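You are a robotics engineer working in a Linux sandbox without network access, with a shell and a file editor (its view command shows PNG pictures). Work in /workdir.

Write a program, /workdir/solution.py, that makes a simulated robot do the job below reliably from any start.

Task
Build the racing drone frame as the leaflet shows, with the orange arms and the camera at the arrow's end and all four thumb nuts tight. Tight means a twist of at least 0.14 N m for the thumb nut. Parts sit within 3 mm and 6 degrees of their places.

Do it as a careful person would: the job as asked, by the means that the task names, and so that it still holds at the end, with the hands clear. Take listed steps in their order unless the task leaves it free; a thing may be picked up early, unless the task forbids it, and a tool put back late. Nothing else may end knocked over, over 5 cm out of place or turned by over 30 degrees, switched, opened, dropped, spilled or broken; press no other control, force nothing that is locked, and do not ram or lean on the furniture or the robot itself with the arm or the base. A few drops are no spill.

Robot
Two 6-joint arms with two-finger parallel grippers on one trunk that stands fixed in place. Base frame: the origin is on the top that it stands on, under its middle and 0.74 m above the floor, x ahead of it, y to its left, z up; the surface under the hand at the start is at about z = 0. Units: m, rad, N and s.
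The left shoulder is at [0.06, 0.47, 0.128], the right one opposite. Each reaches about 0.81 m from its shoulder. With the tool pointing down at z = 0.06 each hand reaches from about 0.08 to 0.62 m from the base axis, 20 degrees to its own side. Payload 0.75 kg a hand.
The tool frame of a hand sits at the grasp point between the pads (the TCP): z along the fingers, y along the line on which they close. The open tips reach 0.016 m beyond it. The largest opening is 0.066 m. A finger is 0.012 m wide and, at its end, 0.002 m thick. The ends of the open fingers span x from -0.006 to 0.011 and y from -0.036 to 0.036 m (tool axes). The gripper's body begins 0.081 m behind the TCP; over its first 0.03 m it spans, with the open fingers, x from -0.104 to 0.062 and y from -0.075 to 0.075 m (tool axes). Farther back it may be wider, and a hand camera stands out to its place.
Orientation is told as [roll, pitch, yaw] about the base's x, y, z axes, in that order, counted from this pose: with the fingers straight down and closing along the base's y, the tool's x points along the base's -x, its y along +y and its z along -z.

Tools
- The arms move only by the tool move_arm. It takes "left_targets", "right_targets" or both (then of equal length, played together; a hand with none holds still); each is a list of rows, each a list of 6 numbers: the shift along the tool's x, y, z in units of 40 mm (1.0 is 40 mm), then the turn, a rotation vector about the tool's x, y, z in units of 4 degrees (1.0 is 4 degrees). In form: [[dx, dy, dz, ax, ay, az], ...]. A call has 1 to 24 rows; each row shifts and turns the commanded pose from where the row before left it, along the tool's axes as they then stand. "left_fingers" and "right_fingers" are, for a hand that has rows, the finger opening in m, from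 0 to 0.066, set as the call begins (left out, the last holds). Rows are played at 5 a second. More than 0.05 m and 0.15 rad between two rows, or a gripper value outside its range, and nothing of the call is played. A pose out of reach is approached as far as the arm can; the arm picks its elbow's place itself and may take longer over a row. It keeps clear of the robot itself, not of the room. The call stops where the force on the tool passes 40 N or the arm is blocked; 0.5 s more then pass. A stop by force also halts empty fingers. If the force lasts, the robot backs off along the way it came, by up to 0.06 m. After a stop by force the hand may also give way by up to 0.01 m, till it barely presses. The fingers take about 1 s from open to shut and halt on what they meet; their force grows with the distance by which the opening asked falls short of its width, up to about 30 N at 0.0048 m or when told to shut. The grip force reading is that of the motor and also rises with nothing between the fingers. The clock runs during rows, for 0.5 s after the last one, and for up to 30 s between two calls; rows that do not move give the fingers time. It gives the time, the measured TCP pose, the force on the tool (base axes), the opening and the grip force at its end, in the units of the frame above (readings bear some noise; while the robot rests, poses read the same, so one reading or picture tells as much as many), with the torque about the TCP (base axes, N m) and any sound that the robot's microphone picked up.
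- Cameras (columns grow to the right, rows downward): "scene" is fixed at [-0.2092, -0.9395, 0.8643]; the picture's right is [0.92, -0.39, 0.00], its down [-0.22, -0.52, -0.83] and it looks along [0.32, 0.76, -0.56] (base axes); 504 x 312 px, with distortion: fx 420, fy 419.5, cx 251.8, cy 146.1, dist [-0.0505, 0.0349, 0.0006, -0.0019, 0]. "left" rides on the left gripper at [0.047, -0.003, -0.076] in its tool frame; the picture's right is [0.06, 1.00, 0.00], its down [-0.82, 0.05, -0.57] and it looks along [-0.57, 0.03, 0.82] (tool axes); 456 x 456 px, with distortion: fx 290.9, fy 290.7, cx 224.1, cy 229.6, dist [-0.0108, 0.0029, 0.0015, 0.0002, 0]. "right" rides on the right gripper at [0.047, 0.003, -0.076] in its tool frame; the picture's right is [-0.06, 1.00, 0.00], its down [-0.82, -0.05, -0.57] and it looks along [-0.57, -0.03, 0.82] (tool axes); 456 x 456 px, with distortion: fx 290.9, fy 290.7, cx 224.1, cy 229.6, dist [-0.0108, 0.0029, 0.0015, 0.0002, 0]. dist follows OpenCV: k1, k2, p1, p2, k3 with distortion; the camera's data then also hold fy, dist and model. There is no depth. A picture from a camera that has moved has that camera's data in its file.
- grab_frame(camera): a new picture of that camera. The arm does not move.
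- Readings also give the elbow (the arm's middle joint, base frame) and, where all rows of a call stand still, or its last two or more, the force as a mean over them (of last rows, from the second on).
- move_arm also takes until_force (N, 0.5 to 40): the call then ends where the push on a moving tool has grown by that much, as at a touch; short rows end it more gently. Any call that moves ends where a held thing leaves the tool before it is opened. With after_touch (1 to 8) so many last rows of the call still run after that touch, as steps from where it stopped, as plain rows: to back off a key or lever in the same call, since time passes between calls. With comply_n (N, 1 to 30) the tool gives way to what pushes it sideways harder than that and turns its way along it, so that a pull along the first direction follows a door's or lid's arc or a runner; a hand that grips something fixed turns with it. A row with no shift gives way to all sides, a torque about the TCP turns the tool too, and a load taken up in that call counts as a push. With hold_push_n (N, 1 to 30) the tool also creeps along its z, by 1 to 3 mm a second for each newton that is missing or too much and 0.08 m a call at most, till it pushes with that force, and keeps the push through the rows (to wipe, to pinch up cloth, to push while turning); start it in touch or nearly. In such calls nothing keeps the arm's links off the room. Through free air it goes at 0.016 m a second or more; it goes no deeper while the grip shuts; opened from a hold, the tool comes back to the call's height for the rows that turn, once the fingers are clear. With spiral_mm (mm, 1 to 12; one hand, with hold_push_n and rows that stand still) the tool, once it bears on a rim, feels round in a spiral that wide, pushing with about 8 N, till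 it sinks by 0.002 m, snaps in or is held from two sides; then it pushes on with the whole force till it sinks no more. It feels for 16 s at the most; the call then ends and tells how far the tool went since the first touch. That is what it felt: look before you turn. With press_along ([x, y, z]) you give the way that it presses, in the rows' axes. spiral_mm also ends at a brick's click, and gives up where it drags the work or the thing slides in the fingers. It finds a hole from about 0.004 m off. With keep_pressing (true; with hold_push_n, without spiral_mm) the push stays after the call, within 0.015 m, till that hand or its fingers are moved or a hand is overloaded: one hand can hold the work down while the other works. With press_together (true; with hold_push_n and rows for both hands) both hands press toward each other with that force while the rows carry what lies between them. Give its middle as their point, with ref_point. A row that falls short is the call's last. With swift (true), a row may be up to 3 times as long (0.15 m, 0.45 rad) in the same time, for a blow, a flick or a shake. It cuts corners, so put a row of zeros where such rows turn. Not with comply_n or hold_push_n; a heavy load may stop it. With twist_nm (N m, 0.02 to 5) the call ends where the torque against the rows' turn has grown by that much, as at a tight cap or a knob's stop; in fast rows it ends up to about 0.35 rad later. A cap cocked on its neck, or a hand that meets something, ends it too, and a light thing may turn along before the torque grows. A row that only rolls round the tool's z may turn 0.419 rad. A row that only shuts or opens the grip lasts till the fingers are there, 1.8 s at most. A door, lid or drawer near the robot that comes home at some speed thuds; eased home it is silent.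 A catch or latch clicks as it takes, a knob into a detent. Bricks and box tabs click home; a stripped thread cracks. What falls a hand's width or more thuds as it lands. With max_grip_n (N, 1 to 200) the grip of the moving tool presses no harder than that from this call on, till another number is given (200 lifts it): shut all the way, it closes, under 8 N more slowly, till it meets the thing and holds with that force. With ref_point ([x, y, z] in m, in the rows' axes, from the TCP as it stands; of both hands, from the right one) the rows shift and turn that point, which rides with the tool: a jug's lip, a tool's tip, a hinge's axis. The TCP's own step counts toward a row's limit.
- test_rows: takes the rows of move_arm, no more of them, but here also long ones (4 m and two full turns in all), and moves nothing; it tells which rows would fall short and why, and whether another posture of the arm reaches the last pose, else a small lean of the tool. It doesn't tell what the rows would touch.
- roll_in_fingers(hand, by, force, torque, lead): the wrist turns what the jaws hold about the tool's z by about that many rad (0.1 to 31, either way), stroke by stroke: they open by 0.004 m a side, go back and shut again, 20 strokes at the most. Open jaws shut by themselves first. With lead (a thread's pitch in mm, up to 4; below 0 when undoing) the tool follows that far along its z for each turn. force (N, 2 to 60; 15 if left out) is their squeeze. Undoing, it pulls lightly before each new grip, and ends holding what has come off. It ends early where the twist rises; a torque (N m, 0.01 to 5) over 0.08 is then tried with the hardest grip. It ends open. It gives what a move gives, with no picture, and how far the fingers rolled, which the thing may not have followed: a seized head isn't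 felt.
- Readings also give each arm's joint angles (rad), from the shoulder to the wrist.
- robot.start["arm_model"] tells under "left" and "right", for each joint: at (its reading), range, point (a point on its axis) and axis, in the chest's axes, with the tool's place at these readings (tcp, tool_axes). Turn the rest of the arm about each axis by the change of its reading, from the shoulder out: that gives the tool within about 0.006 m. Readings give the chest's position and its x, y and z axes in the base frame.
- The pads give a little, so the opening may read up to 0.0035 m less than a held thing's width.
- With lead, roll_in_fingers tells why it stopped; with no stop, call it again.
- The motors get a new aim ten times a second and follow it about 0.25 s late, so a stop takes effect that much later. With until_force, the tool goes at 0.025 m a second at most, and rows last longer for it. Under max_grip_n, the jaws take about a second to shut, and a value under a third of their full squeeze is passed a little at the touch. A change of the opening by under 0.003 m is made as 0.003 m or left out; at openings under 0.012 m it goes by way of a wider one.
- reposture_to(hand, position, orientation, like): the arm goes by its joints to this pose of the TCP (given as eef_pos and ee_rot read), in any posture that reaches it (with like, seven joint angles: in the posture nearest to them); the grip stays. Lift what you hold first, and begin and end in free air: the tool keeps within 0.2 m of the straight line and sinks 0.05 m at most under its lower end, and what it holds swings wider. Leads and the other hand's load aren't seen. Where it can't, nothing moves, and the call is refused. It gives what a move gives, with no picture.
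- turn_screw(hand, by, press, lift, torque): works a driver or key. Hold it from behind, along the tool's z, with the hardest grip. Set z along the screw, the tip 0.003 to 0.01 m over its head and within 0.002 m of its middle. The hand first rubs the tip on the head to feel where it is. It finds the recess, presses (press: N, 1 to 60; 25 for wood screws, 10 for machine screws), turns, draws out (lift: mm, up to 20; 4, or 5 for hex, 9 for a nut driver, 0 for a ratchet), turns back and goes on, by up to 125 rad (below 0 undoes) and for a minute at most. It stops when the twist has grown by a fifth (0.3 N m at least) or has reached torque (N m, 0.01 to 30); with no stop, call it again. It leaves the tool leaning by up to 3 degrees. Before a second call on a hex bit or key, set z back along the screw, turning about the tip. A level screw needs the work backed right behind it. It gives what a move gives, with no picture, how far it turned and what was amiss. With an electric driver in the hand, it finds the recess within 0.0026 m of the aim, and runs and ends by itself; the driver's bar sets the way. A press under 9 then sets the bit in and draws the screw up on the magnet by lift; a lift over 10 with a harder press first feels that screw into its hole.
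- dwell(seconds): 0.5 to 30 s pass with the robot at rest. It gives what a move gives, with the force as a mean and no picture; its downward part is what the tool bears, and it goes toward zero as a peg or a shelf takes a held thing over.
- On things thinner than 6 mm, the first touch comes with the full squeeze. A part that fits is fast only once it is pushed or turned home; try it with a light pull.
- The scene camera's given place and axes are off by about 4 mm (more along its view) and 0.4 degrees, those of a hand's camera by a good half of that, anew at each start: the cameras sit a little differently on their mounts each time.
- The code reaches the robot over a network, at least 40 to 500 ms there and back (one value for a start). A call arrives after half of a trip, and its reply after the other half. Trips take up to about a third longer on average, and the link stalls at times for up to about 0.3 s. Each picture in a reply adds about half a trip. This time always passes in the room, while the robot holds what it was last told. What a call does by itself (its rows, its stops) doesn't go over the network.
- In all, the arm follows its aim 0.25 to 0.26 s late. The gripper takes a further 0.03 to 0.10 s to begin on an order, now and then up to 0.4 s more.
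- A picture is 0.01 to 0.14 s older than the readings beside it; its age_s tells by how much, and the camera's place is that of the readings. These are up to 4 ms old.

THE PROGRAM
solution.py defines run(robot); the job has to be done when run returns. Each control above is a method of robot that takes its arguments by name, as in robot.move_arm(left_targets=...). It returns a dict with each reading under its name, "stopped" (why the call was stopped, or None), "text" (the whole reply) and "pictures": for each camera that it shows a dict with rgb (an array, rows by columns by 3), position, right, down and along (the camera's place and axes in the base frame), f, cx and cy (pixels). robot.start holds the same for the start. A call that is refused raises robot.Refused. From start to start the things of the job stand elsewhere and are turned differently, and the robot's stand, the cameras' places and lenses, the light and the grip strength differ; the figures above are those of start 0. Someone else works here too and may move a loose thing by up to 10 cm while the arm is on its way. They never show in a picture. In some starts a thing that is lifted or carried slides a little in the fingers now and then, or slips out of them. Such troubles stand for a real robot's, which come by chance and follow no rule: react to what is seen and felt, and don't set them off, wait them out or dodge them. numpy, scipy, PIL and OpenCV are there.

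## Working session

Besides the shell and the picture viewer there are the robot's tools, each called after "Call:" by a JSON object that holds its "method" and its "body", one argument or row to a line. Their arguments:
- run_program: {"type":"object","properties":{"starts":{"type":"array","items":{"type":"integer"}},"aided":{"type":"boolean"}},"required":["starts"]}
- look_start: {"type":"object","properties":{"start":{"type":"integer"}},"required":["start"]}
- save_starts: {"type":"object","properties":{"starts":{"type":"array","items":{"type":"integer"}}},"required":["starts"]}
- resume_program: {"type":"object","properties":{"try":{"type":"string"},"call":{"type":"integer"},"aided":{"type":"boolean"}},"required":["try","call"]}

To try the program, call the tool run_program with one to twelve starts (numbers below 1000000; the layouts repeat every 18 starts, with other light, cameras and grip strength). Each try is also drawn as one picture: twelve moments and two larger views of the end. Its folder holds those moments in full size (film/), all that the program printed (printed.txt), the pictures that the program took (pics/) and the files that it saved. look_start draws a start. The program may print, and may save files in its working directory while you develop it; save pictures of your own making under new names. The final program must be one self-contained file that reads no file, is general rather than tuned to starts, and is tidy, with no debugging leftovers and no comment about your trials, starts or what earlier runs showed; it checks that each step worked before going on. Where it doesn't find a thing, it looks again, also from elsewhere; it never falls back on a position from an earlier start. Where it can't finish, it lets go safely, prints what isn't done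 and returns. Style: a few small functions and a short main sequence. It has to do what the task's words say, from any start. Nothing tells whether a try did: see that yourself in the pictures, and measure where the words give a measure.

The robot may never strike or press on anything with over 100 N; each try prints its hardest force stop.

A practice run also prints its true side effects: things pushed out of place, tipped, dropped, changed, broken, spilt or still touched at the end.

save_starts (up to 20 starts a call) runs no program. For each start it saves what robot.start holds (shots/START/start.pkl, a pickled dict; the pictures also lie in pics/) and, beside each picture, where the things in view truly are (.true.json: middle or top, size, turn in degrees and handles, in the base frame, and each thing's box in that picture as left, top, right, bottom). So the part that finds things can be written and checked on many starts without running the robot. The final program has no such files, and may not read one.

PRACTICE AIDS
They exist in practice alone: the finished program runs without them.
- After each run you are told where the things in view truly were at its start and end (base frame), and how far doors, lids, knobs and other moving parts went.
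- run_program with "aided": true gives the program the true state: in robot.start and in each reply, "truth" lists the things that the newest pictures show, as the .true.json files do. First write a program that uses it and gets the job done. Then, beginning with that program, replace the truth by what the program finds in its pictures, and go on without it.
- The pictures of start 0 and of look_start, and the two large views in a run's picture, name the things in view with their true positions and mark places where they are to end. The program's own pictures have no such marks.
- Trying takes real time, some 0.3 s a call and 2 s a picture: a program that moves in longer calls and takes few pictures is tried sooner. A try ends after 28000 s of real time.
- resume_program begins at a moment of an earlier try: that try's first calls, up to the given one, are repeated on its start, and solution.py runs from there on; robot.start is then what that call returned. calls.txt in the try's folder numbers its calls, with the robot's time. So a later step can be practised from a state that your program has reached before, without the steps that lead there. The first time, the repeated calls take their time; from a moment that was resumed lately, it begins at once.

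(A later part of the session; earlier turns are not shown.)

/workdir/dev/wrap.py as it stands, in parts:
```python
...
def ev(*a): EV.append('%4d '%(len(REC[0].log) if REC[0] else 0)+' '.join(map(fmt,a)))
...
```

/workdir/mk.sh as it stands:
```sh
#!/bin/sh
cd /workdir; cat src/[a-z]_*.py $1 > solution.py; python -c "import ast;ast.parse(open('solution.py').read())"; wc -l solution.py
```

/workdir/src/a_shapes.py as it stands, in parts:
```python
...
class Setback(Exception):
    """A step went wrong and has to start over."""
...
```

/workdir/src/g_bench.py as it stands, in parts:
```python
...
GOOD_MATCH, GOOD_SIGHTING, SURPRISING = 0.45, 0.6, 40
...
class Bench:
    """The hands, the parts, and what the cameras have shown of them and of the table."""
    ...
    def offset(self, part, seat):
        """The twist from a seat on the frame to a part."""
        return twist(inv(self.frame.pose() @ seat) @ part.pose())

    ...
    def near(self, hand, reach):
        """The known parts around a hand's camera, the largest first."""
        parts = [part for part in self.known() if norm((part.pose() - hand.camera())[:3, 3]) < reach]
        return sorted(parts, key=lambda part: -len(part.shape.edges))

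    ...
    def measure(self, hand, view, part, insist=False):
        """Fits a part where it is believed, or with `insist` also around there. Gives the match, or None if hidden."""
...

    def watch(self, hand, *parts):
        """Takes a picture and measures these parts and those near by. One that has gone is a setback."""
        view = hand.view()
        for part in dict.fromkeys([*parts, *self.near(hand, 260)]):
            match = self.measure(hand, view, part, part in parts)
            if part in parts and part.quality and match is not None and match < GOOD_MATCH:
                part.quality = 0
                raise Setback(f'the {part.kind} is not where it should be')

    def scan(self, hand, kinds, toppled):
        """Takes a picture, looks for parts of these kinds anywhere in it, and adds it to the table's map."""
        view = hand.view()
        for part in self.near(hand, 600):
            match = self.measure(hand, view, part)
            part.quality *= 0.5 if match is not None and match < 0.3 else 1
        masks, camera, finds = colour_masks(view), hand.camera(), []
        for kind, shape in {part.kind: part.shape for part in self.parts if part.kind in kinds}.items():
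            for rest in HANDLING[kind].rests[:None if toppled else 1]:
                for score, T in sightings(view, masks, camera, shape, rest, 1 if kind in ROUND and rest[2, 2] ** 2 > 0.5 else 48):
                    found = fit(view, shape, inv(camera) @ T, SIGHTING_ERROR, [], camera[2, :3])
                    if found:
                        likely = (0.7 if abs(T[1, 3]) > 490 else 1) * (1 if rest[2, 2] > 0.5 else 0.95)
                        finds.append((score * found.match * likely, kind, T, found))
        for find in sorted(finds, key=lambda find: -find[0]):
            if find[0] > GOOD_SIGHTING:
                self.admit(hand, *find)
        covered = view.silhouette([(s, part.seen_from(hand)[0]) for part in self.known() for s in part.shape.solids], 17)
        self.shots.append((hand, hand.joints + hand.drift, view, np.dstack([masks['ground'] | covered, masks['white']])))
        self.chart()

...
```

```bash
cd /workdir && cat src/h_* src/i_* src/j_* src/k_*
```

```text
# ---------------------------------------------------------------------------------- plans

Plan = namedtuple('Plan', 'part hand alias grasp goal')
CLEARANCE = 11  # how much wider than a part the fingers open


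def by_distance(bench, T):
    """The hands, the one with the nearer shoulder first."""
    return sorted(bench.hands, key=lambda hand: distance(T, pose(*hand.shoulder)))


def mounting_hands(bench, kind):
    """The hands that have to reach all seats of a kind."""
    return bench.hands[:1] if kind.endswith('arm') else bench.hands


def room_for(bench, part):
    return Room(bench.heights(part), HANDLING[part.kind].width + CLEARANCE)


def best_plan(bench, part, grasps, goals):
    """The cheapest way to carry a part to one of the goals. Both they and the plan come with their cost."""
    room, plans = room_for(bench, part), []
    for hand in bench.hands:
        for held in grasps:
            taking, alias = cheapest((room.cost(hand, part.pose() @ alias @ held), alias)
                                     for alias in HANDLING[part.kind].aliases)
            if taking < np.inf:
                leaving, goal = cheapest(goals, lambda goal: room.cost(hand, goal @ held))
                effort = distance(part.pose(), pose(*hand.shoulder)) / 200 + 4 * norm(held[:2, 2])
                plans.append((taking + leaving + effort, Plan(part, hand, alias, held, goal)))
    return cheapest(plans)


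def seat_choices(kind, seat):
    """The turns at which a part may go on its seat, as (cost, pose) pairs."""
    if kind in ROUND:
        return [(abs(yaw), seat @ pose(rz=yaw)) for yaw in (0, -0.4, 0.4)]
    return [(0, seat @ alias) for alias in HANDLING[kind].aliases]


def astride(arm, yaw, *leans):
    """Tool poses astride the motor of an arm at this pose, as (cost, pose) pairs. The first lean is best."""
    return [(abs(lean - leans[0]), arm @ grasp(79.2, 0, 3, yaw, lean)) for lean in leans]


def fence_choices(arm):
    """Poses astride a motor that lean out of the other hand's way."""
    return astride(arm, 0, 0.5, 0.65, 0.35)


def site_cost(bench, site, room):
    """How awkward it is to build the frame there."""
    cost = 0
    for kind, seat in STEPS[:5] + STEPS[-4:]:
        for hand in mounting_hands(bench, kind):
            cost += min(extra + room.cost(hand, choice @ held, 20)
                        for extra, choice in seat_choices(kind, site @ seat) for held in HANDLING[kind].grasps)
    for _, seat in STEPS[:4]:
        hand = by_distance(bench, site @ pose(rz=pi) @ seat)[1]
        cost += min(extra + room.cost(hand, tool, 20) for extra, tool in fence_choices(site @ seat))
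    return cost


def choose_site(bench):
    """Where to build: in reach of both hands, with as little as can be in the way."""
    fixed, plate = bench.heights(*bench.parts), bench.frame.pose()
    areas = [footprint(part.shape, part.pose()) for part in bench.loose()]
    sites = [pose(x, y) @ turn for x in range(180, 281, 20) for y in range(-30, 31, 15) for turn in turns(24)]
    options = []
    for site in [plate] + sites:
        taken = footprint(FINISHED, site, 18)
        chores = sum((taken & area).any() for area in areas) + (site is not plate) + 10 * fixed[taken].any()
        options.append((2 * chores + norm(twist(inv(plate) @ site)[3:]) / 4, site))
    room = Room(fixed, 30)
    return cheapest(options, lambda site: site_cost(bench, site, room))[1]


def parking_places(bench, part):
    """Free places on the mat, beside the site, from which the part can be mounted, as (cost, pose) pairs."""
    handling, room = HANDLING[part.kind], room_for(bench, part)
    free = bench.mat & (bench.heights(part) == 0) & ~footprint(FINISHED, bench.site)
    gaps, places = CELL * cv2.distanceTransform(free.astype(np.uint8), cv2.DIST_L2, 3), []
    for x, y in np.mgrid[120:421:25, -450:451:25].reshape(2, -1).T:
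        for place in (pose(x, y) @ turn @ rest for turn in turns(8) for rest in handling.rests[:2]):
            column, row = cells(apply(place, part.shape.edges[::5, :3])).T
            gap = gaps[row, column].min()
            if gap > 20:
                handy = min(room.cost(hand, place @ held, 10)
                            for hand in mounting_hands(bench, part.kind) for held in handling.grasps)
                places.append((handy + (distance(place, part.pose()) + distance(place, bench.site)) / 200
                               + max(45 - gap, 0) / 12, place))
    return places


# ---------------------------------------------------------------------------------- moves

def aloft(hand, tool, height):
    """A pose over this one at that height or more, drawn in to where the arm reaches."""
    T = tool.copy()
    T[2, 3] = max(T[2, 3], height)
    wrist = T[:3, 3] - WRIST_TO_TCP * T[:3, 2] - hand.shoulder
    T[:2, 3] -= wrist[:2] * max(1 - np.sqrt(594 ** 2 - wrist[2] ** 2) / norm(wrist[:2]), 0)
    return T


def travel(bench, hand, goal, opening=None):
    """Goes up, across by the lowest clear route, and down to the goal."""
    heights, routes = bench.heights(), []
    room = Room(heights + 15 * (heights > 0), OPEN, *(apply(p.local, p.shape.edges[::8, :3]) for p in bench.held(hand)))
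    for height in (90, 130, 190):
        start, end = aloft(hand, hand.pose(), height), aloft(hand, goal, height)
        lane = [aloft(hand, pose(np.clip(T[0, 3], 200, 360) - T[0, 3]) @ T, height) for T in (start, end)]
        routes += [(height / 50, [start, end]), (height / 50 + 1, [start, *lane, end])]

    def risk(route):
        return sum(room.cost(hand, T, 30) for a, b in zip(route, route[1:]) for T in leg(hand.shoulder, a, b)) / 3
    hand.go(*cheapest(routes, risk)[1], aloft(hand, goal, 0), opening=opening)


def rest(bench, *hands):
    """Sends hands up to their own sides."""
    for hand in hands:
        goal = pose(260, hand.shoulder[1], 250) @ DOWN
        if norm((hand.pose() - goal)[:3, 3]) > 60:
            travel(bench, hand, goal)


def make_way(bench, hand):
    rest(bench, *(other for other in bench.hands if other is not hand))


def grips(hand, part):
    """Whether the opening fits the part."""
    return -4 < hand.opening - HANDLING[part.kind].width < 2


def pick(bench, plan):
    """Looks at the part from two heights, grips it, lifts it and sees how it sits in the fingers."""
    part, hand = plan.part, plan.hand
    part.local = part.local @ plan.alias

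    def before(gap):
        return part.pose() @ plan.grasp @ pose(z=-gap)
    make_way(bench, hand)
    travel(bench, hand, before(70), OPEN)
    bench.belief.loosen(part, ON_TABLE)
    bench.watch(hand, part)
    hand.go(before(28), opening=HANDLING[part.kind].width + CLEARANCE)
    bench.watch(hand, part)
    hand.go(before(5))
    if hand.settle(before(0), 0.6) > 4:
        raise Setback(f'the fingers do not get around the {part.kind}')
    hand.grip(0)
    if not grips(hand, part):
        part.quality = 0
        raise Setback(f'the fingers missed the {part.kind}')
    local = inv(hand.pose()) @ part.pose()
    local[1, 3] = inv(plan.grasp)[1, 3]
    part.place(hand, local, HELD)
    hand.go(pose(z=25) @ hand.pose())
    bench.watch(hand, part)


def lower(hand, part, goal):
    """Presses the held part lightly down onto its goal."""
    hand.go(pose(z=4) @ goal @ inv(part.local), learn=0.2)
    for push in (2, 4.5, 7):
        if push == 2 or (part.pose() - goal)[2, 3] > 1.3:
            hand.go(pose(z=-push) @ goal @ inv(part.local), learn=0)


def let_go(bench, hand, part, holder, where, sigmas):
    """Opens, draws back and sees that the part has stayed."""
    hand.grip(HANDLING[part.kind].width + CLEARANCE)
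    part.place(holder, where, sigmas)
    hand.go(aloft(hand, hand.pose() @ pose(z=-45), 0))
    bench.watch(hand, *filter(None, (holder, part)))


def put(bench, hand, part, goal):
    travel(bench, hand, pose(z=20) @ goal @ inv(part.local))
    bench.watch(hand, part)
    lower(hand, part, goal)
    let_go(bench, hand, part, None, goal, 2 * ON_TABLE)


def carry(bench, plan):
    pick(bench, plan)
    put(bench, plan.hand, plan.part, plan.goal)


def thread_on(bench, hand, part, seat):
    """Feeds the held part over the bolt tips. Tells whether it went on."""
    tips, is_nut = BOLT_TIP - seat[2, 3], part.kind == 'thumb nut'

    def go(height, **options):
        hand.go(bench.frame.pose() @ pose(z=height) @ seat @ inv(part.local), **options)

    def error():
        step = bench.offset(part, seat)
        return norm(step[:2]) + 30 * abs(step[5]) * (part.kind not in ROUND), step[2]
    go(tips + 14)
    bench.watch(hand, bench.frame, part)
    go(tips + 7)
    go(tips + 3)
    bench.watch(hand, bench.frame, part)
    for _ in range(5):
        if error()[0] > 0.6:
            go(tips + 2.5)
    go(tips - 2, learn=0.3)
    go(tips - 7, learn=0)
    if error()[1] > tips - (1 if is_nut else 5):
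        go(tips - 10, learn=0)
    bench.nudge(0.25)
    bench.watch(hand, bench.frame, part)
    return error()[0] < 1.2 and error()[1] < tips if is_nut else error()[0] < 2.5 and error()[1] < tips - 4.5


def press_home(bench, hand, part, seat):
    """Slides the held part down where the bolts guide it, and swivels it a little if it stays on top of a pin."""
    guided = seat @ pose(*np.clip(bench.offset(part, seat)[:2], -0.5, 0.5))
    for swivel in (0, 0, 0.025, -0.025):
        hand.go(bench.frame.pose() @ pose(z=9) @ guided @ inv(part.local), learn=0.3)
        bench.nudge(0.25)
        bench.watch(hand, bench.frame, part)
        lower(hand, part, bench.frame.pose() @ guided @ pose(rz=swivel))
        bench.nudge(0.25)
        bench.watch(hand, bench.frame, part)
        if bench.offset(part, seat)[2] < 2.2:
            return
    raise Setback(f'the {part.kind} does not go down to its seat')


def mount(bench, plan):
    """Brings the held part onto its seat and lets go of it there."""
    part, hand, frame = plan.part, plan.hand, bench.frame
    seat, is_nut = inv(frame.pose()) @ plan.goal, part.kind == 'thumb nut'
    clear = pose(z=BOLT_TIP - seat[2, 3] + 30) @ plan.goal @ inv(part.local)
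    travel(bench, hand, clear @ pose(x=40 * part.kind.endswith('arm')))
    bench.belief.loosen(part, HELD / 3)
    bench.watch(hand, frame, part)
    if not any(thread_on(bench, hand, part, seat) for _ in range(4)):
        raise Setback(f'the {part.kind} does not go over the bolts')
    if not is_nut:
        press_home(bench, hand, part, seat)
    let_go(bench, hand, part, frame, seat @ pose(z=NUT_RISE * is_nut), HELD)


# ---------------------------------------------------------------------------------- thumb nuts

NUT_RISE, PITCH, STROKE = 4.4, 0.8, 5.4  # a nut starts this high over its seat; a stroke is nearly the wrist's range
FREE_RUN = 25  # so far a nut turns without nearing its seat
TIGHT, TIGHT_AT_SLIP = 0.21, 0.165  # N m, with a margin for the noise of the reading


def around_nut(bench, hand, nut, roll):
    """The upright tool pose on a nut, with the wrist at this roll angle."""
    tool = pose(*nut.pose()[:3, 3]) @ HANDLING[nut.kind].grasps[0]
    return tool @ pose(rz=roll - hand.joints_for(tool)[5])


def grip_nut(bench, hand, nut, roll):
    """Opens, winds the wrist back to this roll angle, centres on the nut and grips it."""
    hand.grip(HANDLING[nut.kind].width + CLEARANCE)
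    hand.roll(roll - hand.joints[5])
    bench.nudge(0.5)
    bench.watch(hand, nut)
    if (hand.pose() - around_nut(bench, hand, nut, roll))[2, 3] > 10:
        hand.go(pose(z=6) @ around_nut(bench, hand, nut, roll))
    hand.settle(around_nut(bench, hand, nut, roll), 0.8)
    hand.grip(0)
    if not grips(hand, nut):
        raise Setback('the fingers missed the thumb nut')


def turn_nut(bench, hand, nut, angle, **options):
    """Turns the gripped nut. Tells whether it went all the way."""
    before = hand.joints[5]
    stopped = hand.roll(angle, PITCH, **options)
    nut.local[2, 3] = max(nut.local[2, 3] - PITCH * (hand.joints[5] - before) / (2 * pi), STEPS[-1][1][2, 3])
    bench.belief.loosen(nut, HELD * (0.1, 0.1, 0.3, 0.1, 0.1, 0))
    if not grips(hand, nut):
        raise Setback('the thumb nut slipped from the fingers')
    return not stopped


def spin_nut(bench, hand, nut):
    """One long stroke. Tells whether the nut ran freely."""
    grip_nut(bench, hand, nut, -STROKE / 2)
    return turn_nut(bench, hand, nut, STROKE, twist_nm=0.1)


def run_down(bench):
    """Spins the nut that was fitted last most of the way down its bolt."""
    nut = bench.fitted[-1]
    hand = min(bench.hands, key=lambda hand: distance(hand.pose(), nut.pose()))
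    travel(bench, hand, pose(z=35) @ around_nut(bench, hand, nut, -STROKE / 2))
    while nut.turned < FREE_RUN and spin_nut(bench, hand, nut):
        nut.turned += STROKE
    draw_back(hand, HANDLING[nut.kind].width + CLEARANCE)


def torque_in_steps(hand, step, limit):
    """Makes up to seven small steps, until the torque passes the limit. Gives the last readings' mean."""
    torques = []
    while len(torques) < 4 or (len(torques) < 7 and np.mean(torques[-4:]) < limit):
        step()
        torques.append(hand.torque)
    return np.mean(torques[-4:])


def screw_down(bench, hand, nut):
    """Runs the nut down in long strokes, and tightens it in short ones with the pads across the fence's push."""
    radial = bench.frame.pose() @ pose(*nut.local[:3, 3], rz=np.arctan2(*nut.local[1::-1, 3])) @ DOWN
    across = (hand.joints_for(radial)[5] + pi / 2) % pi - pi / 2
    idle = np.mean([torque_in_steps(hand, lambda: hand.roll(0.13), np.inf) for _ in range(2)])
    torque = 0
    for _ in range(25):
        if torque < 0.05 and spin_nut(bench, hand, nut):
            continue
        grip_nut(bench, hand, nut, across - 0.45)
        before, torque = torque, torque_in_steps(hand, lambda: turn_nut(bench, hand, nut, 0.13), idle + TIGHT) - idle
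        if torque > TIGHT or min(before, torque) > TIGHT_AT_SLIP:
            return
    raise Setback('the thumb nut does not get tight')


def draw_back(hand, opening):
    hand.grip(opening)
    hand.go(aloft(hand, hand.pose() @ pose(z=-50), 0))


def straddle(bench, hand, arm, choices, opening):
    """Puts a hand astride an arm's motor, and closes it that far. The choices are poses on the frame."""
    room = Room(bench.heights(arm), 50)
    tool = cheapest(choices, lambda tool: room.cost(hand, bench.frame.pose() @ tool, 20))[1]
    make_way(bench, hand)
    travel(bench, hand, bench.frame.pose() @ tool @ pose(z=-60), 50)
    bench.watch(hand, arm)
    hand.go(bench.frame.pose() @ tool @ pose(z=-8))
    if hand.settle(bench.frame.pose() @ tool, 0.8) > 5:
        raise Setback('the fingers do not get around the motor')
    hand.grip(opening)


def straighten(bench, hand, arm, seat):
    """Swings an arm into the middle of its play by closing the fingers on its motor."""
    for _ in range(3):
        straddle(bench, hand, arm, astride(seat, pi, 0, 0.3, -0.3), 0)
        draw_back(hand, 50)
        bench.nudge(1)
        bench.watch(hand, bench.frame, arm)
        if abs(bench.offset(arm, seat)[5]) < 0.025:
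            return


def tighten(bench, corner):
    """Tightens a nut over its straightened arm. The other hand is a fence that keeps the frame from turning."""
    nut, opposite = bench.fitted[4 + corner], (corner + 2) % 4
    hand, other = by_distance(bench, nut.pose())
    straighten(bench, hand, bench.fitted[corner], STEPS[corner][1])
    straddle(bench, other, bench.fitted[opposite], fence_choices(STEPS[opposite][1]), 33)
    travel(bench, hand, pose(z=35) @ around_nut(bench, hand, nut, -STROKE / 2), HANDLING[nut.kind].width + CLEARANCE)
    screw_down(bench, hand, nut)
    draw_back(hand, HANDLING[nut.kind].width + CLEARANCE)
    draw_back(other, 50)
    bench.nudge(1)
    bench.belief.loosen(nut, HELD * (0, 0, 2, 0, 0, 0))
    bench.watch(hand, bench.frame, nut)
    if nut.local[2, 3] > STEPS[-1][1][2, 3] + 3:
        raise Trouble('a thumb nut jams above its seat')


# ---------------------------------------------------------------------------------- the steps

LOOKOUTS = (360, 480, -0.5), (380, 270, -1.05), (360, 180, 0), (180, 60, 2.1), (200, 240, 1.05)


def lookout(x, y, yaw, z=250):
    return pose(x, y, z, rz=yaw) @ DOWN @ pose(ry=0.26)


def all_lookouts(bench, turn=0.0):
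    """Poses from which each hand looks over its half of the table."""
    return [(hand, lookout(x, side * y, side * (yaw + turn))) for hand, side in zip(bench.hands, (1, -1))
            for x, y, yaw in LOOKOUTS]


def survey(bench):
    for hand, tool in all_lookouts(bench):
        make_way(bench, hand)
        hand.go(tool)
        bench.scan(hand, HANDLING, toppled=False)


def find_lost(bench):
    """Looks for each lost part, first around its last place and then all over the table."""
    for part in bench.parts:
        x, y = part.pose()[:2, 3]
        close = [(by_distance(bench, part.pose())[0], lookout(np.clip(x, 170, 380), y, yaw, 190)) for yaw in (0, 1.6, -1.6)]
        wide = sorted(all_lookouts(bench, -0.7) + all_lookouts(bench, 0.7), key=lambda item: distance(item[1], part.pose()))
        for hand, tool in close + wide:
            lost = {other.kind for other in bench.parts if not other.quality}
            if part.kind in lost and Room(bench.heights(), OPEN).cost(hand, aloft(hand, tool, 0)) < 3:
                make_way(bench, hand)
                travel(bench, hand, tool, OPEN)
                bench.scan(hand, lost, toppled=True)
        if any(other.kind == part.kind and not other.quality for other in bench.parts):
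            raise Trouble(f'a {part.kind} is not to be found')


def free_hands(bench):
    """Sets down what a hand still holds, and draws the hands back."""
    for hand in bench.hands:
        for part in bench.held(hand):
            if hand.opening > HANDLING[part.kind].width / 2:
                room = room_for(bench, part)
                put(bench, hand, part, cheapest(parking_places(bench, part),
                                                lambda place: room.cost(hand, place @ inv(part.local), 30))[1])
            else:
                part.holder, part.local, part.quality = None, part.pose(), 0
        if hand.pose()[2, 3] < 100:
            draw_back(hand, hand.opening + CLEARANCE)


def attempt(bench, step, *arguments):
    """Runs a step. After a setback it frees the hands, finds the parts again and starts the step over."""
    for setbacks in range(7):
        try:
            if setbacks:
                free_hands(bench)
            find_lost(bench)
            return step(bench, *arguments)
        except Setback as setback:
            print(f'Trying again: {setback}.')
    raise Trouble('too many setbacks')


def park(bench, parts):
    """Carries one of these parts to a handy place, or else a neighbour that may be in the fingers' way."""
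    neighbours = [other for other in bench.loose() if any(0 < distance(other.pose(), part.pose()) < 130 for part in parts)]
    for part in parts + neighbours:
        handling = HANDLING[part.kind]
        plan = best_plan(bench, part, handling.grasps + handling.other_grasps, parking_places(bench, part))[1]
        if plan:
            return carry(bench, plan)
    raise Trouble(f'a {parts[0].kind} lies where no hand can take it')


def clear_site(bench, margin):
    taken = footprint(FINISHED, bench.site, margin)
    for _ in bench.parts:
        in_the_way = [part for part in bench.loose() if (taken & footprint(part.shape, part.pose())).any()]
        if in_the_way:
            park(bench, in_the_way)


def place_plate(bench):
    """Clears a site that both hands reach well, and moves the bottom plate there."""
    bench.site = choose_site(bench)
    clear_site(bench, 18)
    if not np.allclose(bench.site, bench.frame.pose(), atol=0.1):
        plan = best_plan(bench, bench.frame, HANDLING['bottom plate'].grasps, [(0, bench.site)])[1]
        if not plan:
            raise Trouble('the bottom plate lies where no hand can take it')
        carry(bench, plan)


def sits_on(bench, part, seat):
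    """Whether the part is seen on that seat. A nut counts once it rests on the bolt."""
    limits = np.array([2.5, 2.5, 4.5, 0.1, 0.1, 0.2 if part.kind in ROUND else 0.08])
    limits[2] += NUT_RISE * (part.kind == 'thumb nut')
    return any((abs(bench.offset(part, seat @ alias)) < limits).all() for alias in HANDLING[part.kind].aliases)


def plan_mount(bench, kind, seat):
    """Chooses the handiest part of a kind. If none can go straight to the seat, one is shifted first."""
    for _ in range(5):
        goals = seat_choices(kind, bench.frame.pose() @ seat)
        plan = cheapest(best_plan(bench, part, HANDLING[kind].grasps, goals) for part in bench.loose(kind))[1]
        if plan:
            return plan
        park(bench, bench.loose(kind))
    raise Trouble(f'no hand can bring a {kind} to its seat')


def fit_part(bench, kind, seat):
    """Puts a part of this kind on its seat."""
    if not any(sits_on(bench, part, seat) for part in bench.loose(kind)):
        bench.site = bench.frame.pose()
        clear_site(bench, 6)
        plan = plan_mount(bench, kind, seat)
        choice = inv(bench.frame.pose()) @ plan.goal
        pick(bench, plan)
        mount(bench, plan._replace(goal=bench.frame.pose() @ choice))
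    part = next((part for part in bench.loose(kind) if sits_on(bench, part, seat)), None)
    if not part:
        raise Setback(f'the {kind} is not down on its seat')
    if kind.endswith(('arm', 'nut')):
        part.place(bench.frame, seat @ pose(z=NUT_RISE * (kind == 'thumb nut')), (0.25, 0.25, 0.2, 0.004, 0.004, 0.02))
        part.play = ON_BOLT
        bench.fitted.append(part)
    else:
        bench.parts.remove(part)
        bench.frame.shape = Shape(bench.frame.shape.solids + placed(part.shape.solids, seat))


def run(robot):
    bench = Bench(robot)
    to_do = [('place the bottom plate', place_plate)]
    for kind, seat in STEPS:
        to_do += [(f'fit the {kind}', fit_part, kind, seat)] + [('run it down', run_down)] * (kind == 'thumb nut')
    to_do += [(f'tighten thumb nut {corner + 1}', tighten, corner) for corner in (0, 2, 1, 3)]
    try:
        survey(bench)
        while to_do:
            attempt(bench, *to_do[0][1:])
            to_do.pop(0)
        rest(bench, *bench.hands)
        print('The frame is built and its four thumb nuts are tight.')
    except (Trouble, Setback, robot.Refused) as trouble:
        print(f'Giving up: {trouble}. Not done: {", ".join(step[0] for step in to_do)}.')
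        with suppress(Trouble, Setback, robot.Refused):
            free_hands(bench)
            rest(bench, *bench.hands)
```

```bash
cd /workdir && cat dev/wrap.py dev/tracer.py dev/rp.py dev/play.py dev/eng.py; cat dev/ev.py
```

```text
# ---- dev only
import pickle, time, traceback, sys
np.set_printoptions(precision=2,suppress=True,linewidth=170)
class Rec:
    def __init__(s,robot): s.r=robot; s.start=robot.start; s.log=[]; s.Refused=robot.Refused; s.t0=time.time()
    def __getattr__(s,name):
        f=getattr(s.r,name)
        def g(**k):
            r=f(**k); s.log.append((name,k,r))
            if r.get('stopped') and 'torque grew' not in r['stopped']: ev('STOP',r['stopped'][:150])
            return r
        return g
    def dump(s):
        pickle.dump((s.start,s.log),open('log.pkl','wb')); print('calls',len(s.log),'pics',sum(e[0]=='grab_frame' for e in s.log),'real',round(time.time()-s.t0),'cpu',round(time.process_time()))
EV=[]; REC=[None]
def fmt(x):
    if isinstance(x,np.ndarray) and x.shape==(4,4): x=twist(x); return '(%.1f %.1f %.1f|%.2f %.2f %.2f)'%tuple(x)
    if isinstance(x,Part): return x.kind+'#%d'%(x.at.start//6-6)
    if isinstance(x,Hand): return x.side
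    if isinstance(x,Plan): return 'plan(%s %s at %s grasp %s goal %s)'%(fmt(x.part),x.hand.side,fmt(x.part.pose()),fmt(x.grasp),fmt(x.goal))
    if isinstance(x,(Bench,View)) or callable(x): return ''
    if isinstance(x,list): return '['+' '.join(map(fmt,x))+']'
    return '%.3f'%x if isinstance(x,float) else str(x)
def ev(*a): EV.append('%4d '%(len(REC[0].log) if REC[0] else 0)+' '.join(map(fmt,a)))
def traced(name,show=False):
    f=globals()[name]
    def g(*a,**k):
        if not show: ev('>',name,*a)
        try: r=f(*a,**k)
        except (Setback,Trouble) as e: ev('!',name,e); raise
        if show: ev('<',name,*a[1:],'=',r)
        return r
    globals()[name]=g
for n in 'pick put mount thread_on press_home let_go park fit_part tighten set_fence free_hands place_plate grip_nut'.split(): traced(n)
for n in 'lower spin_nut torque_in_steps choose_site thread_on'.split(): traced(n,True)
_measure,_loosen,_scan,_settle=Bench.measure,Belief.loosen,Bench.scan,Hand.settle
def measure(s,hand,view,part,insist=False):
    Z0=part.seen_from(hand)[0]; m=_measure(s,hand,view,part,insist)
    if insist or (m is not None and m<GOOD_MATCH and sys._getframe(1).f_code.co_name=='watch' and False):
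        d=twist(inv(Z0)@part.seen_from(hand)[0]); ev('     see',hand.side[0],part,m,'moved %.1f %.1f %.1f|%.0f %.0f %.0f'%(*d[:3],*d[3:]*1e3))
    return m
def loosen(s,member,*a,**k):
    if sys._getframe(1).f_code.co_name=='absorb': ev('     SURPRISE',member)
    _loosen(s,member,*a,**k)
def scan(s,hand,kinds,toppled):
    _scan(s,hand,kinds,toppled); ev('scan',hand,hand.pose(),'lost:',[p for p in s.parts if not p.quality])
def settle(s,goal,tol):
    n=len(REC[0].log); r=_settle(s,goal,tol); ev('     settle',len(REC[0].log)-n,r); return r
Bench.measure,Belief.loosen,Bench.scan,Hand.settle=measure,loosen,scan,settle
_run=run
def run(robot):
    robot=REC[0]=Rec(robot)
    try: _run(robot)
    except Exception: traceback.print_exc(limit=-4)
    open('events.txt','w').write('\n'.join(EV)+'\n'); robot.dump()
# records the belief-level events of a run (exec'd after the program's source)
TR=[]; BENCH=[None]
def pid(x): return None if x is None else x.side if isinstance(x,Hand) else x.at.start
def snapshot(b):
    return dict(cov=b.belief.covariance.copy(),hands={h.side:(h.offset.copy(),h.drift.copy(),h.mount.copy(),h.joints.copy()) for h in b.hands},
                parts={pid(p):(pid(p.holder),p.local.copy(),p.quality) for p in b.parts})
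def tr(*e):
    b=BENCH[0]
    if b: TR.append((NCALL(),[pid(p) for p in b.parts],*e))
def hook(owner,name,before=None,after=None):
    f=owner[name] if isinstance(owner,dict) else getattr(owner,name)
    def g(*a,**k):
        caller=sys._getframe(1).f_code.co_name; j=1
        while caller in ('g','loosen','<genexpr>','<lambda>'): j+=1; caller=sys._getframe(j).f_code.co_name
        if before: before(caller,*a,**k)
        r=f(*a,**k)
        if after: after(caller,r,*a,**k)
        return r
    owner.__setitem__(name,g) if isinstance(owner,dict) else setattr(owner,name,g)
def _scanned(c,r,b,*a,**k): BENCH[0]=b; tr('sync',snapshot(b))
hook(Bench,'scan',after=_scanned)
hook(Arm,'take',after=lambda c,r,h,reply: tr('take',h.side))
hook(Hand,'view',after=lambda c,r,h: None)
hook(Bench,'watch',before=lambda c,b,h,*parts,**k: tr('watch',h.side,[pid(p) for p in parts],c,snapshot(b)))
hook(Belief,'loosen',before=lambda c,s,m,sig,*a,**k: c not in ('take','absorb','place','add') and tr('loosen',pid(m),np.array(sig),c))
hook(Part,'place',before=lambda c,p,holder,where,sig: c!='admit' and tr('place',pid(p),pid(holder),where.copy(),np.array(sig),c))
hook(globals(),'pick',before=lambda c,b,plan: tr('alias',pid(plan.part),plan.alias))
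hook(globals(),'mount',before=lambda c,b,plan: tr('mount',pid(plan.part),inv(b.frame.pose())@plan.goal))
hook(globals(),'lower',after=lambda c,r,*a: tr('lower',pid(a[-2]),c,r))
hook(globals(),'turn_nut',after=lambda c,r,b,h,nut,*a,**k: tr('height',pid(nut),nut.local[2,3]))
# exact replay of a run with its own code; dumps its trace
import sys,pickle,numpy as np,os
D='/workdir/runs/'+sys.argv[1]
exec(open(D+'/solution.py').read().split('# ---- dev only')[0])
st,L=pickle.load(open(D+'/log.pkl','rb'))
class Fake:
    class Refused(Exception): pass
    def __init__(s): s.start=st; s.i=0
    def __getattr__(s,name):
        def f(**k):
            n,k0,r=L[s.i]; s.i+=1; assert n==name,(s.i,n,name); return r
        return f
F=Fake(); NCALL=lambda:F.i
exec(open('/workdir/dev/tracer.py').read())
try: run(F)
except Exception as e: print('ended',repr(e))
pickle.dump(TR,open(D+'/trace.pkl','wb')); print(F.i,len(L),len(TR))
from eng import *
def dev(T):
    P=[t for t in T if t['name']=='bottom plate']
    if not P: return None
    F=truth_pose(P[0],'bottom plate'); out=[]
    for t in T:
        if t['name']=='motor arm':
            c=apply(inv(F),np.array(t['centre'])*1e3); a=(t['yaw']-P[0]['yaw']+90)%360; k=np.round((a-45)/90)*90+45
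            e=c[:2]-80.15*np.array([np.cos(np.radians(k)),np.sin(np.radians(k))])
            if norm(e)<15: out.append('%3.0f:%+.0f° %.1fmm z%.0f/%.0f t%s'%(k,a-k,norm(e),*np.array(t['foot_top_z'])*1e3,t['tilt']))
    return 'plate %s %s | '%(F[:2,3].round(),P[0]['yaw'])+'  '.join(sorted(out))+' nuts '+str([t['foot_top_z'][0] for t in T if t['name']=='thumb nut' and t['centre'][2]>.03])
if __name__=='__main__':
  for run in sys.argv[1:]:
    st,L=load(run); last=None
    for i,(n,k,r) in enumerate(L):
        if n=='grab_frame':
            s=dev(r['truth'])
            if s and s!=last and '°' in s: print(i+1,s)
            last=s
import glob,pickle,json,time,sys
_src=''.join(open(f).read() for f in sorted(glob.glob('/workdir/src/[a-z]_*.py')))
open('/workdir/dev/_all.py','w').write(_src)
exec(compile(_src,'/workdir/dev/_all.py','exec'))
from lg import sheet,load
np.set_printoptions(precision=3,suppress=True,linewidth=170)
def overlay(view,items,up,sc=2,crop=False):
    im=cv2.resize(np.clip(view.rgb,0,255).astype(np.uint8),None,fx=sc,fy=sc,interpolation=cv2.INTER_CUBIC); U=[]
    for i,(shape,Z) in enumerate(items):
        e=outline(view,shape,Z,items[:i]+items[i+1:],up)
        if not len(e.points): continue
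        off,cl=edge_offsets(view,e,Z,2); u=view.pixels(apply(Z,e.points)); U.append(u)
        for p,o,c in zip(u,off,cl): cv2.circle(im,tuple((((p+.5)*sc-.5)*16).astype(int)),12,(0,255,0) if c>.4 and abs(o)<0.9 else (255,0,0),-1,cv2.LINE_AA,4)
    if crop and U:
        lo=np.clip(U[0].min(0)-10,0,456).astype(int)*sc; hi=np.clip(U[0].max(0)+10,0,456).astype(int)*sc; im=im[lo[1]:hi[1],lo[0]:hi[0]]
    return im
def truth_pose(t,kind):
    x,y=np.array(t['centre'][:2])*1e3; a=np.radians(t['yaw'])
    if kind=='bottom plate': return pose(x,y,rz=a-pi/2)@pose(-16)
    if kind=='camera deck': return pose(x,y,rz=a-pi/2)@pose(-9)
    if kind.endswith('arm'): return pose(x,y,rz=a)@pose(-34,0,1)@pose(ry=-0.03)
    if kind=='leaflet': return pose(x,y,rz=a+pi/2)
    return pose(x,y,rz=a)
def truth_list(things):
    arms=sorted([t for t in things if t['name']=='motor arm'],key=lambda t:t['centre'][0]); out=[]
    for t in things:
        k=t['name']
        if k=='motor arm': k='orange arm' if arms.index(t)<2 else 'white arm'
        if k=='racing frame leaflet': k='leaflet'
        if k in SHAPES: out.append((k,truth_pose(t,k)))
    return out
def truth_start(n):
    T=[]
    for f in sorted(glob.glob(f'/workdir/shots/{n%18}/pics/*.true.json')):
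        for t in json.load(open(f))['things']:
            if not any(u['name']==t['name'] and u['centre']==t['centre'] for u in T): T.append(t)
    return truth_list(T)
# replays a run's trace with the present vision and filter code
from eng import *
import eng,functools,collections
G=eng.__dict__
@functools.lru_cache(None)
def frame_shape(n): return Shape(bottom_plate()+[s for k,seat in STEPS[4:4+n] for s in placed(SHAPES[k].solids,seat)])
class Fake:
    def __init__(s,st): s.start=st
def replay(run,lo=0,hi=10**6,show=None,verbose=False):
    st,L=load(run); TR=pickle.load(open(f'/workdir/runs/{run}/trace.pkl','rb')); r=Fake(st); b=Bench(r)
    O={p.at.start:p for p in b.parts}; O.update({h.side:h for h in b.hands}); O[None]=None; out=[]; seat=None; M={}; sur=[]
    _m,_l=Bench.measure,Belief.loosen
    def measure(s,hand,view,part,*a,**k): M[part]=m=_m(s,hand,view,part,*a,**k); M['view']=view; return m
    def loosen(s,m,*a,**k):
        if sys._getframe(1).f_code.co_name=='absorb': sur.append(m.kind)
        _l(s,m,*a,**k)
    Bench.measure,Belief.loosen=measure,loosen
    def sync(s):
        b.belief.covariance=s['cov'].copy()
        for k,v in s['hands'].items(): O[k].offset,O[k].drift,O[k].mount,O[k].joints=(x.copy() for x in v)
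        for k,(h,local,q) in s['parts'].items(): O[k].holder,O[k].local,O[k].quality=O[h],local.copy(),q; O[k].play=ON_BOLT if O[k] in b.fitted else HELD if h else ON_TABLE
    started=False
    for n,ids,what,*a in TR:
        if n>hi: break
        for p in b.parts:
            if p.kind.endswith('arm') and p.at.start not in ids and p not in b.fitted: b.fitted.append(p); p.quality=1; p.place(b.frame,STEPS[len(b.fitted)-1][1],(0.25, 0.25, 0.2, 0.004, 0.004, 0.02)); p.play=ON_BOLT
        b.parts=[p for p in b.parts if p.at.start in ids or p in b.fitted]; b.frame.shape=frame_shape(len(STEPS)+1-len(b.parts))
        if what=='mount': seat=a[1]
        if what=='take': O[a[0]].take(L[n-1][2]); continue
        if not started:
            if n>=lo and what in('sync','watch'): sync(a[-1]); started=True
            else:
                if what=='place' and a[-1]=='fit_part': b.fitted.append(O[a[0]])
                continue
        if what=='sync': sync(a[0])
        elif what=='alias': O[a[0]].local=O[a[0]].local@a[1]
        elif what=='height': O[a[0]].local[2,3]=a[1]
        elif what=='loosen': b.nudge(a[1][0]/1.2) if O[a[0]] is b.frame and a[2]!='nudge' else b.belief.loosen(O[a[0]],a[1])
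        elif what=='place':
            p,h,where,sig,c=O[a[0]],O[a[1]],*a[2:]
            if c=='pick': y=where[1,3]; where=inv(h.pose())@p.pose(); where[1,3]=y
            p.place(h,where.copy(),sig)
            if c=='fit_part': p.play=ON_BOLT; b.fitted.append(p)
        elif what=='lower':
            p=O[a[0]]; e=twist(inv(b.frame.pose()@seat)@p.pose()) if a[1]=='press_home' else np.r_[0,0,p.pose()[2,3]-HANDLING[p.kind].rests[0][2,3],0,0,0]
            out.append(dict(n=n,what='lower_'+a[1],kind=p.kind,e=e))
        elif what=='watch':
            h=O[a[0]]; parts=[O[i] for i in a[1]]; r.grab_frame=lambda camera: L[n][2]; M.clear(); sur.clear(); before={p:p.seen_from(h)[0] for p in parts}
            for p in parts: p.quality=p.quality or 1
            try: b.watch(h,*parts)
            except Setback: pass
            p=parts[-1]; p.quality=p.quality or 1
            e=twist(inv(b.frame.pose()@seat)@p.pose()) if b.frame in parts[:-1] and seat is not None else np.zeros(6)
            out.append(dict(n=n+1,what=a[2],kind=p.kind,held=p.holder is h,e=e,match=M.get(p),fmatch=M.get(b.frame) if b.frame in parts else None,sur=list(sur),moved=twist(inv(before[p])@p.seen_from(h)[0])))
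            if verbose: o=out[-1]; print(n+1,a[2],p.kind,'e',e.round(2),'m %s %s'%(o['match'] and round(o['match'],2),o['fmatch'] and round(o['fmatch'],2)),'moved',o['moved'][:3].round(1),*sur)
            if show: show(n+1,b,h,parts,M['view'])
    Bench.measure,Belief.loosen=_m,_l
    return out
def report(out):
    f=lambda v:'%5.1f±%.1f'%(np.mean(v),np.std(v)) if len(v) else '    -    '
    for k in SHAPES:
        g=lambda w:[o for o in out if o['kind']==k and o['what']==w]
        ph,lo,lp,lg=g('press_home'),g('lower_press_home'),g('lower_put'),[o for o in g('let_go') if o['e'].any()]
        up=[o for o in g('pick') if o['held'] and abs(o['moved'][2])<10]; ms=[o['match'] for o in out if o['kind']==k and o.get('match') is not None]; fm=[o['fmatch'] for o in out if o['kind']==k and o.get('fmatch') is not None]
        if ms: print('%-12s n%2d on bolt x%s y%s | contact z%s table%s | lift x%s z%s | after x%s y%s z%s | match %.2f/%.2f frame %.2f/%.2f sur %d'%(k,len(ph),f([o['e'][0] for o in ph]),f([o['e'][1] for o in ph]),f([o['e'][2] for o in lo]),f([o['e'][2] for o in lp]),
              f([o['moved'][0] for o in up]),f([o['moved'][2] for o in up]),*(f([o['e'][i] for o in lg]) for i in range(3)),np.mean(ms),min(ms),np.mean(fm or [0]),min(fm or [0]),sum(len(o.get('sur',[])) for o in out if o['kind']==k)))
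def job(a):
    a=a.split(':'); return replay(a[0],*map(int,a[1:]))
if __name__=='__main__':
    import multiprocessing as mp
    if sys.argv[1]=='-v': a=sys.argv[2].split(':'); report(replay(a[0],*map(int,a[1:]),verbose=True))
    else:
        with mp.Pool(2) as P: res=P.map(job,sys.argv[1:],1)
        pickle.dump(res,open('ev.pkl','wb')); report(sum(res,[]))
```

```bash
cd /workdir && python - <<'E'
import re
p='src/g_bench.py'; s=open(p).read()
old=s[s.index('    def watch(self'):s.index('    def scan(self')]
new='''    def watch(self, hand, *parts):
        """Takes a picture and measures these parts and those near by. One that has gone is a setback."""
        view = hand.view()
        matches = {part: self.measure(hand, view, part, part in parts)
                   for part in dict.fromkeys([*parts, *self.near(hand, 260)])}
        for part in parts:
            signs = [match for other, match in matches.items() if part in (other, other.holder) and match is not None]
            if part.quality and signs and max(signs) < GOOD_MATCH:
                part.quality = 0
                raise Setback(f'the {part.kind} is not where it should be')

'''
s=s.replace(old,new); open(p,'w').write(s)
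for p,a,b in (('src/k_main.py',"f'a {part.kind} is not to be found'","f'the {part.kind} is not to be found'"),
 ('src/k_main.py',"f'a {parts[0].kind} lies where","f'the {parts[0].kind} lies where"),
 ('src/k_main.py',"can bring a {kind} to","can bring the {kind} to")):
    s=open(p).read(); assert a in s; open(p,'w').write(s.replace(a,b))
p='dev/wrap.py'; s=open(p).read()
s=s.replace("tighten set_fence free_hands place_plate grip_nut","tighten straighten straddle run_down screw_down free_hands place_plate grip_nut")
s=s.replace("for n in 'lower spin_nut torque_in_steps choose_site thread_on'.split()","for n in 'spin_nut torque_in_steps choose_site thread_on'.split()")
s=s.replace("_run=run\n","_offset=Bench.offset\ndef offset(s,part,seat):\n    r=_offset(s,part,seat)\n    if sys._getframe(1).f_code.co_name in('press_home','straighten'): ev('     offset',part,r.round(3))\n    return r\nBench.offset=offset\n_run=run\n")
open(p,'w').write(s)
E
grep -n "def fmt" -A3 dev/wrap.py | head; ./mk.sh dev/wrap.py; export OMP_NUM_THREADS=1 OPENBLAS_NUM_THREADS=1; cd dev; time python dry.py 1 2>&1 | tail -5
```

```text
17:def fmt(x):
18-    if isinstance(x,np.ndarray) and x.shape==(4,4): x=twist(x); return '(%.1f %.1f %.1f|%.2f %.2f %.2f)'%tuple(x)
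19-    if isinstance(x,Part): return x.kind+'#%d'%(x.at.start//6-6)
20-    if isinstance(x,Hand): return x.side
1551 solution.py
The frame is built and its four thumb nuts are tight.
1 cpu 21 calls 641 rows 2676 pics 205 site [200.   0.   0.] l:spa l r:spa r l:top l l:bot l l l:ora l l l l r r l r l l r r r r
real	0m22.333s
user	0m21.757s
sys	0m0.337s
```

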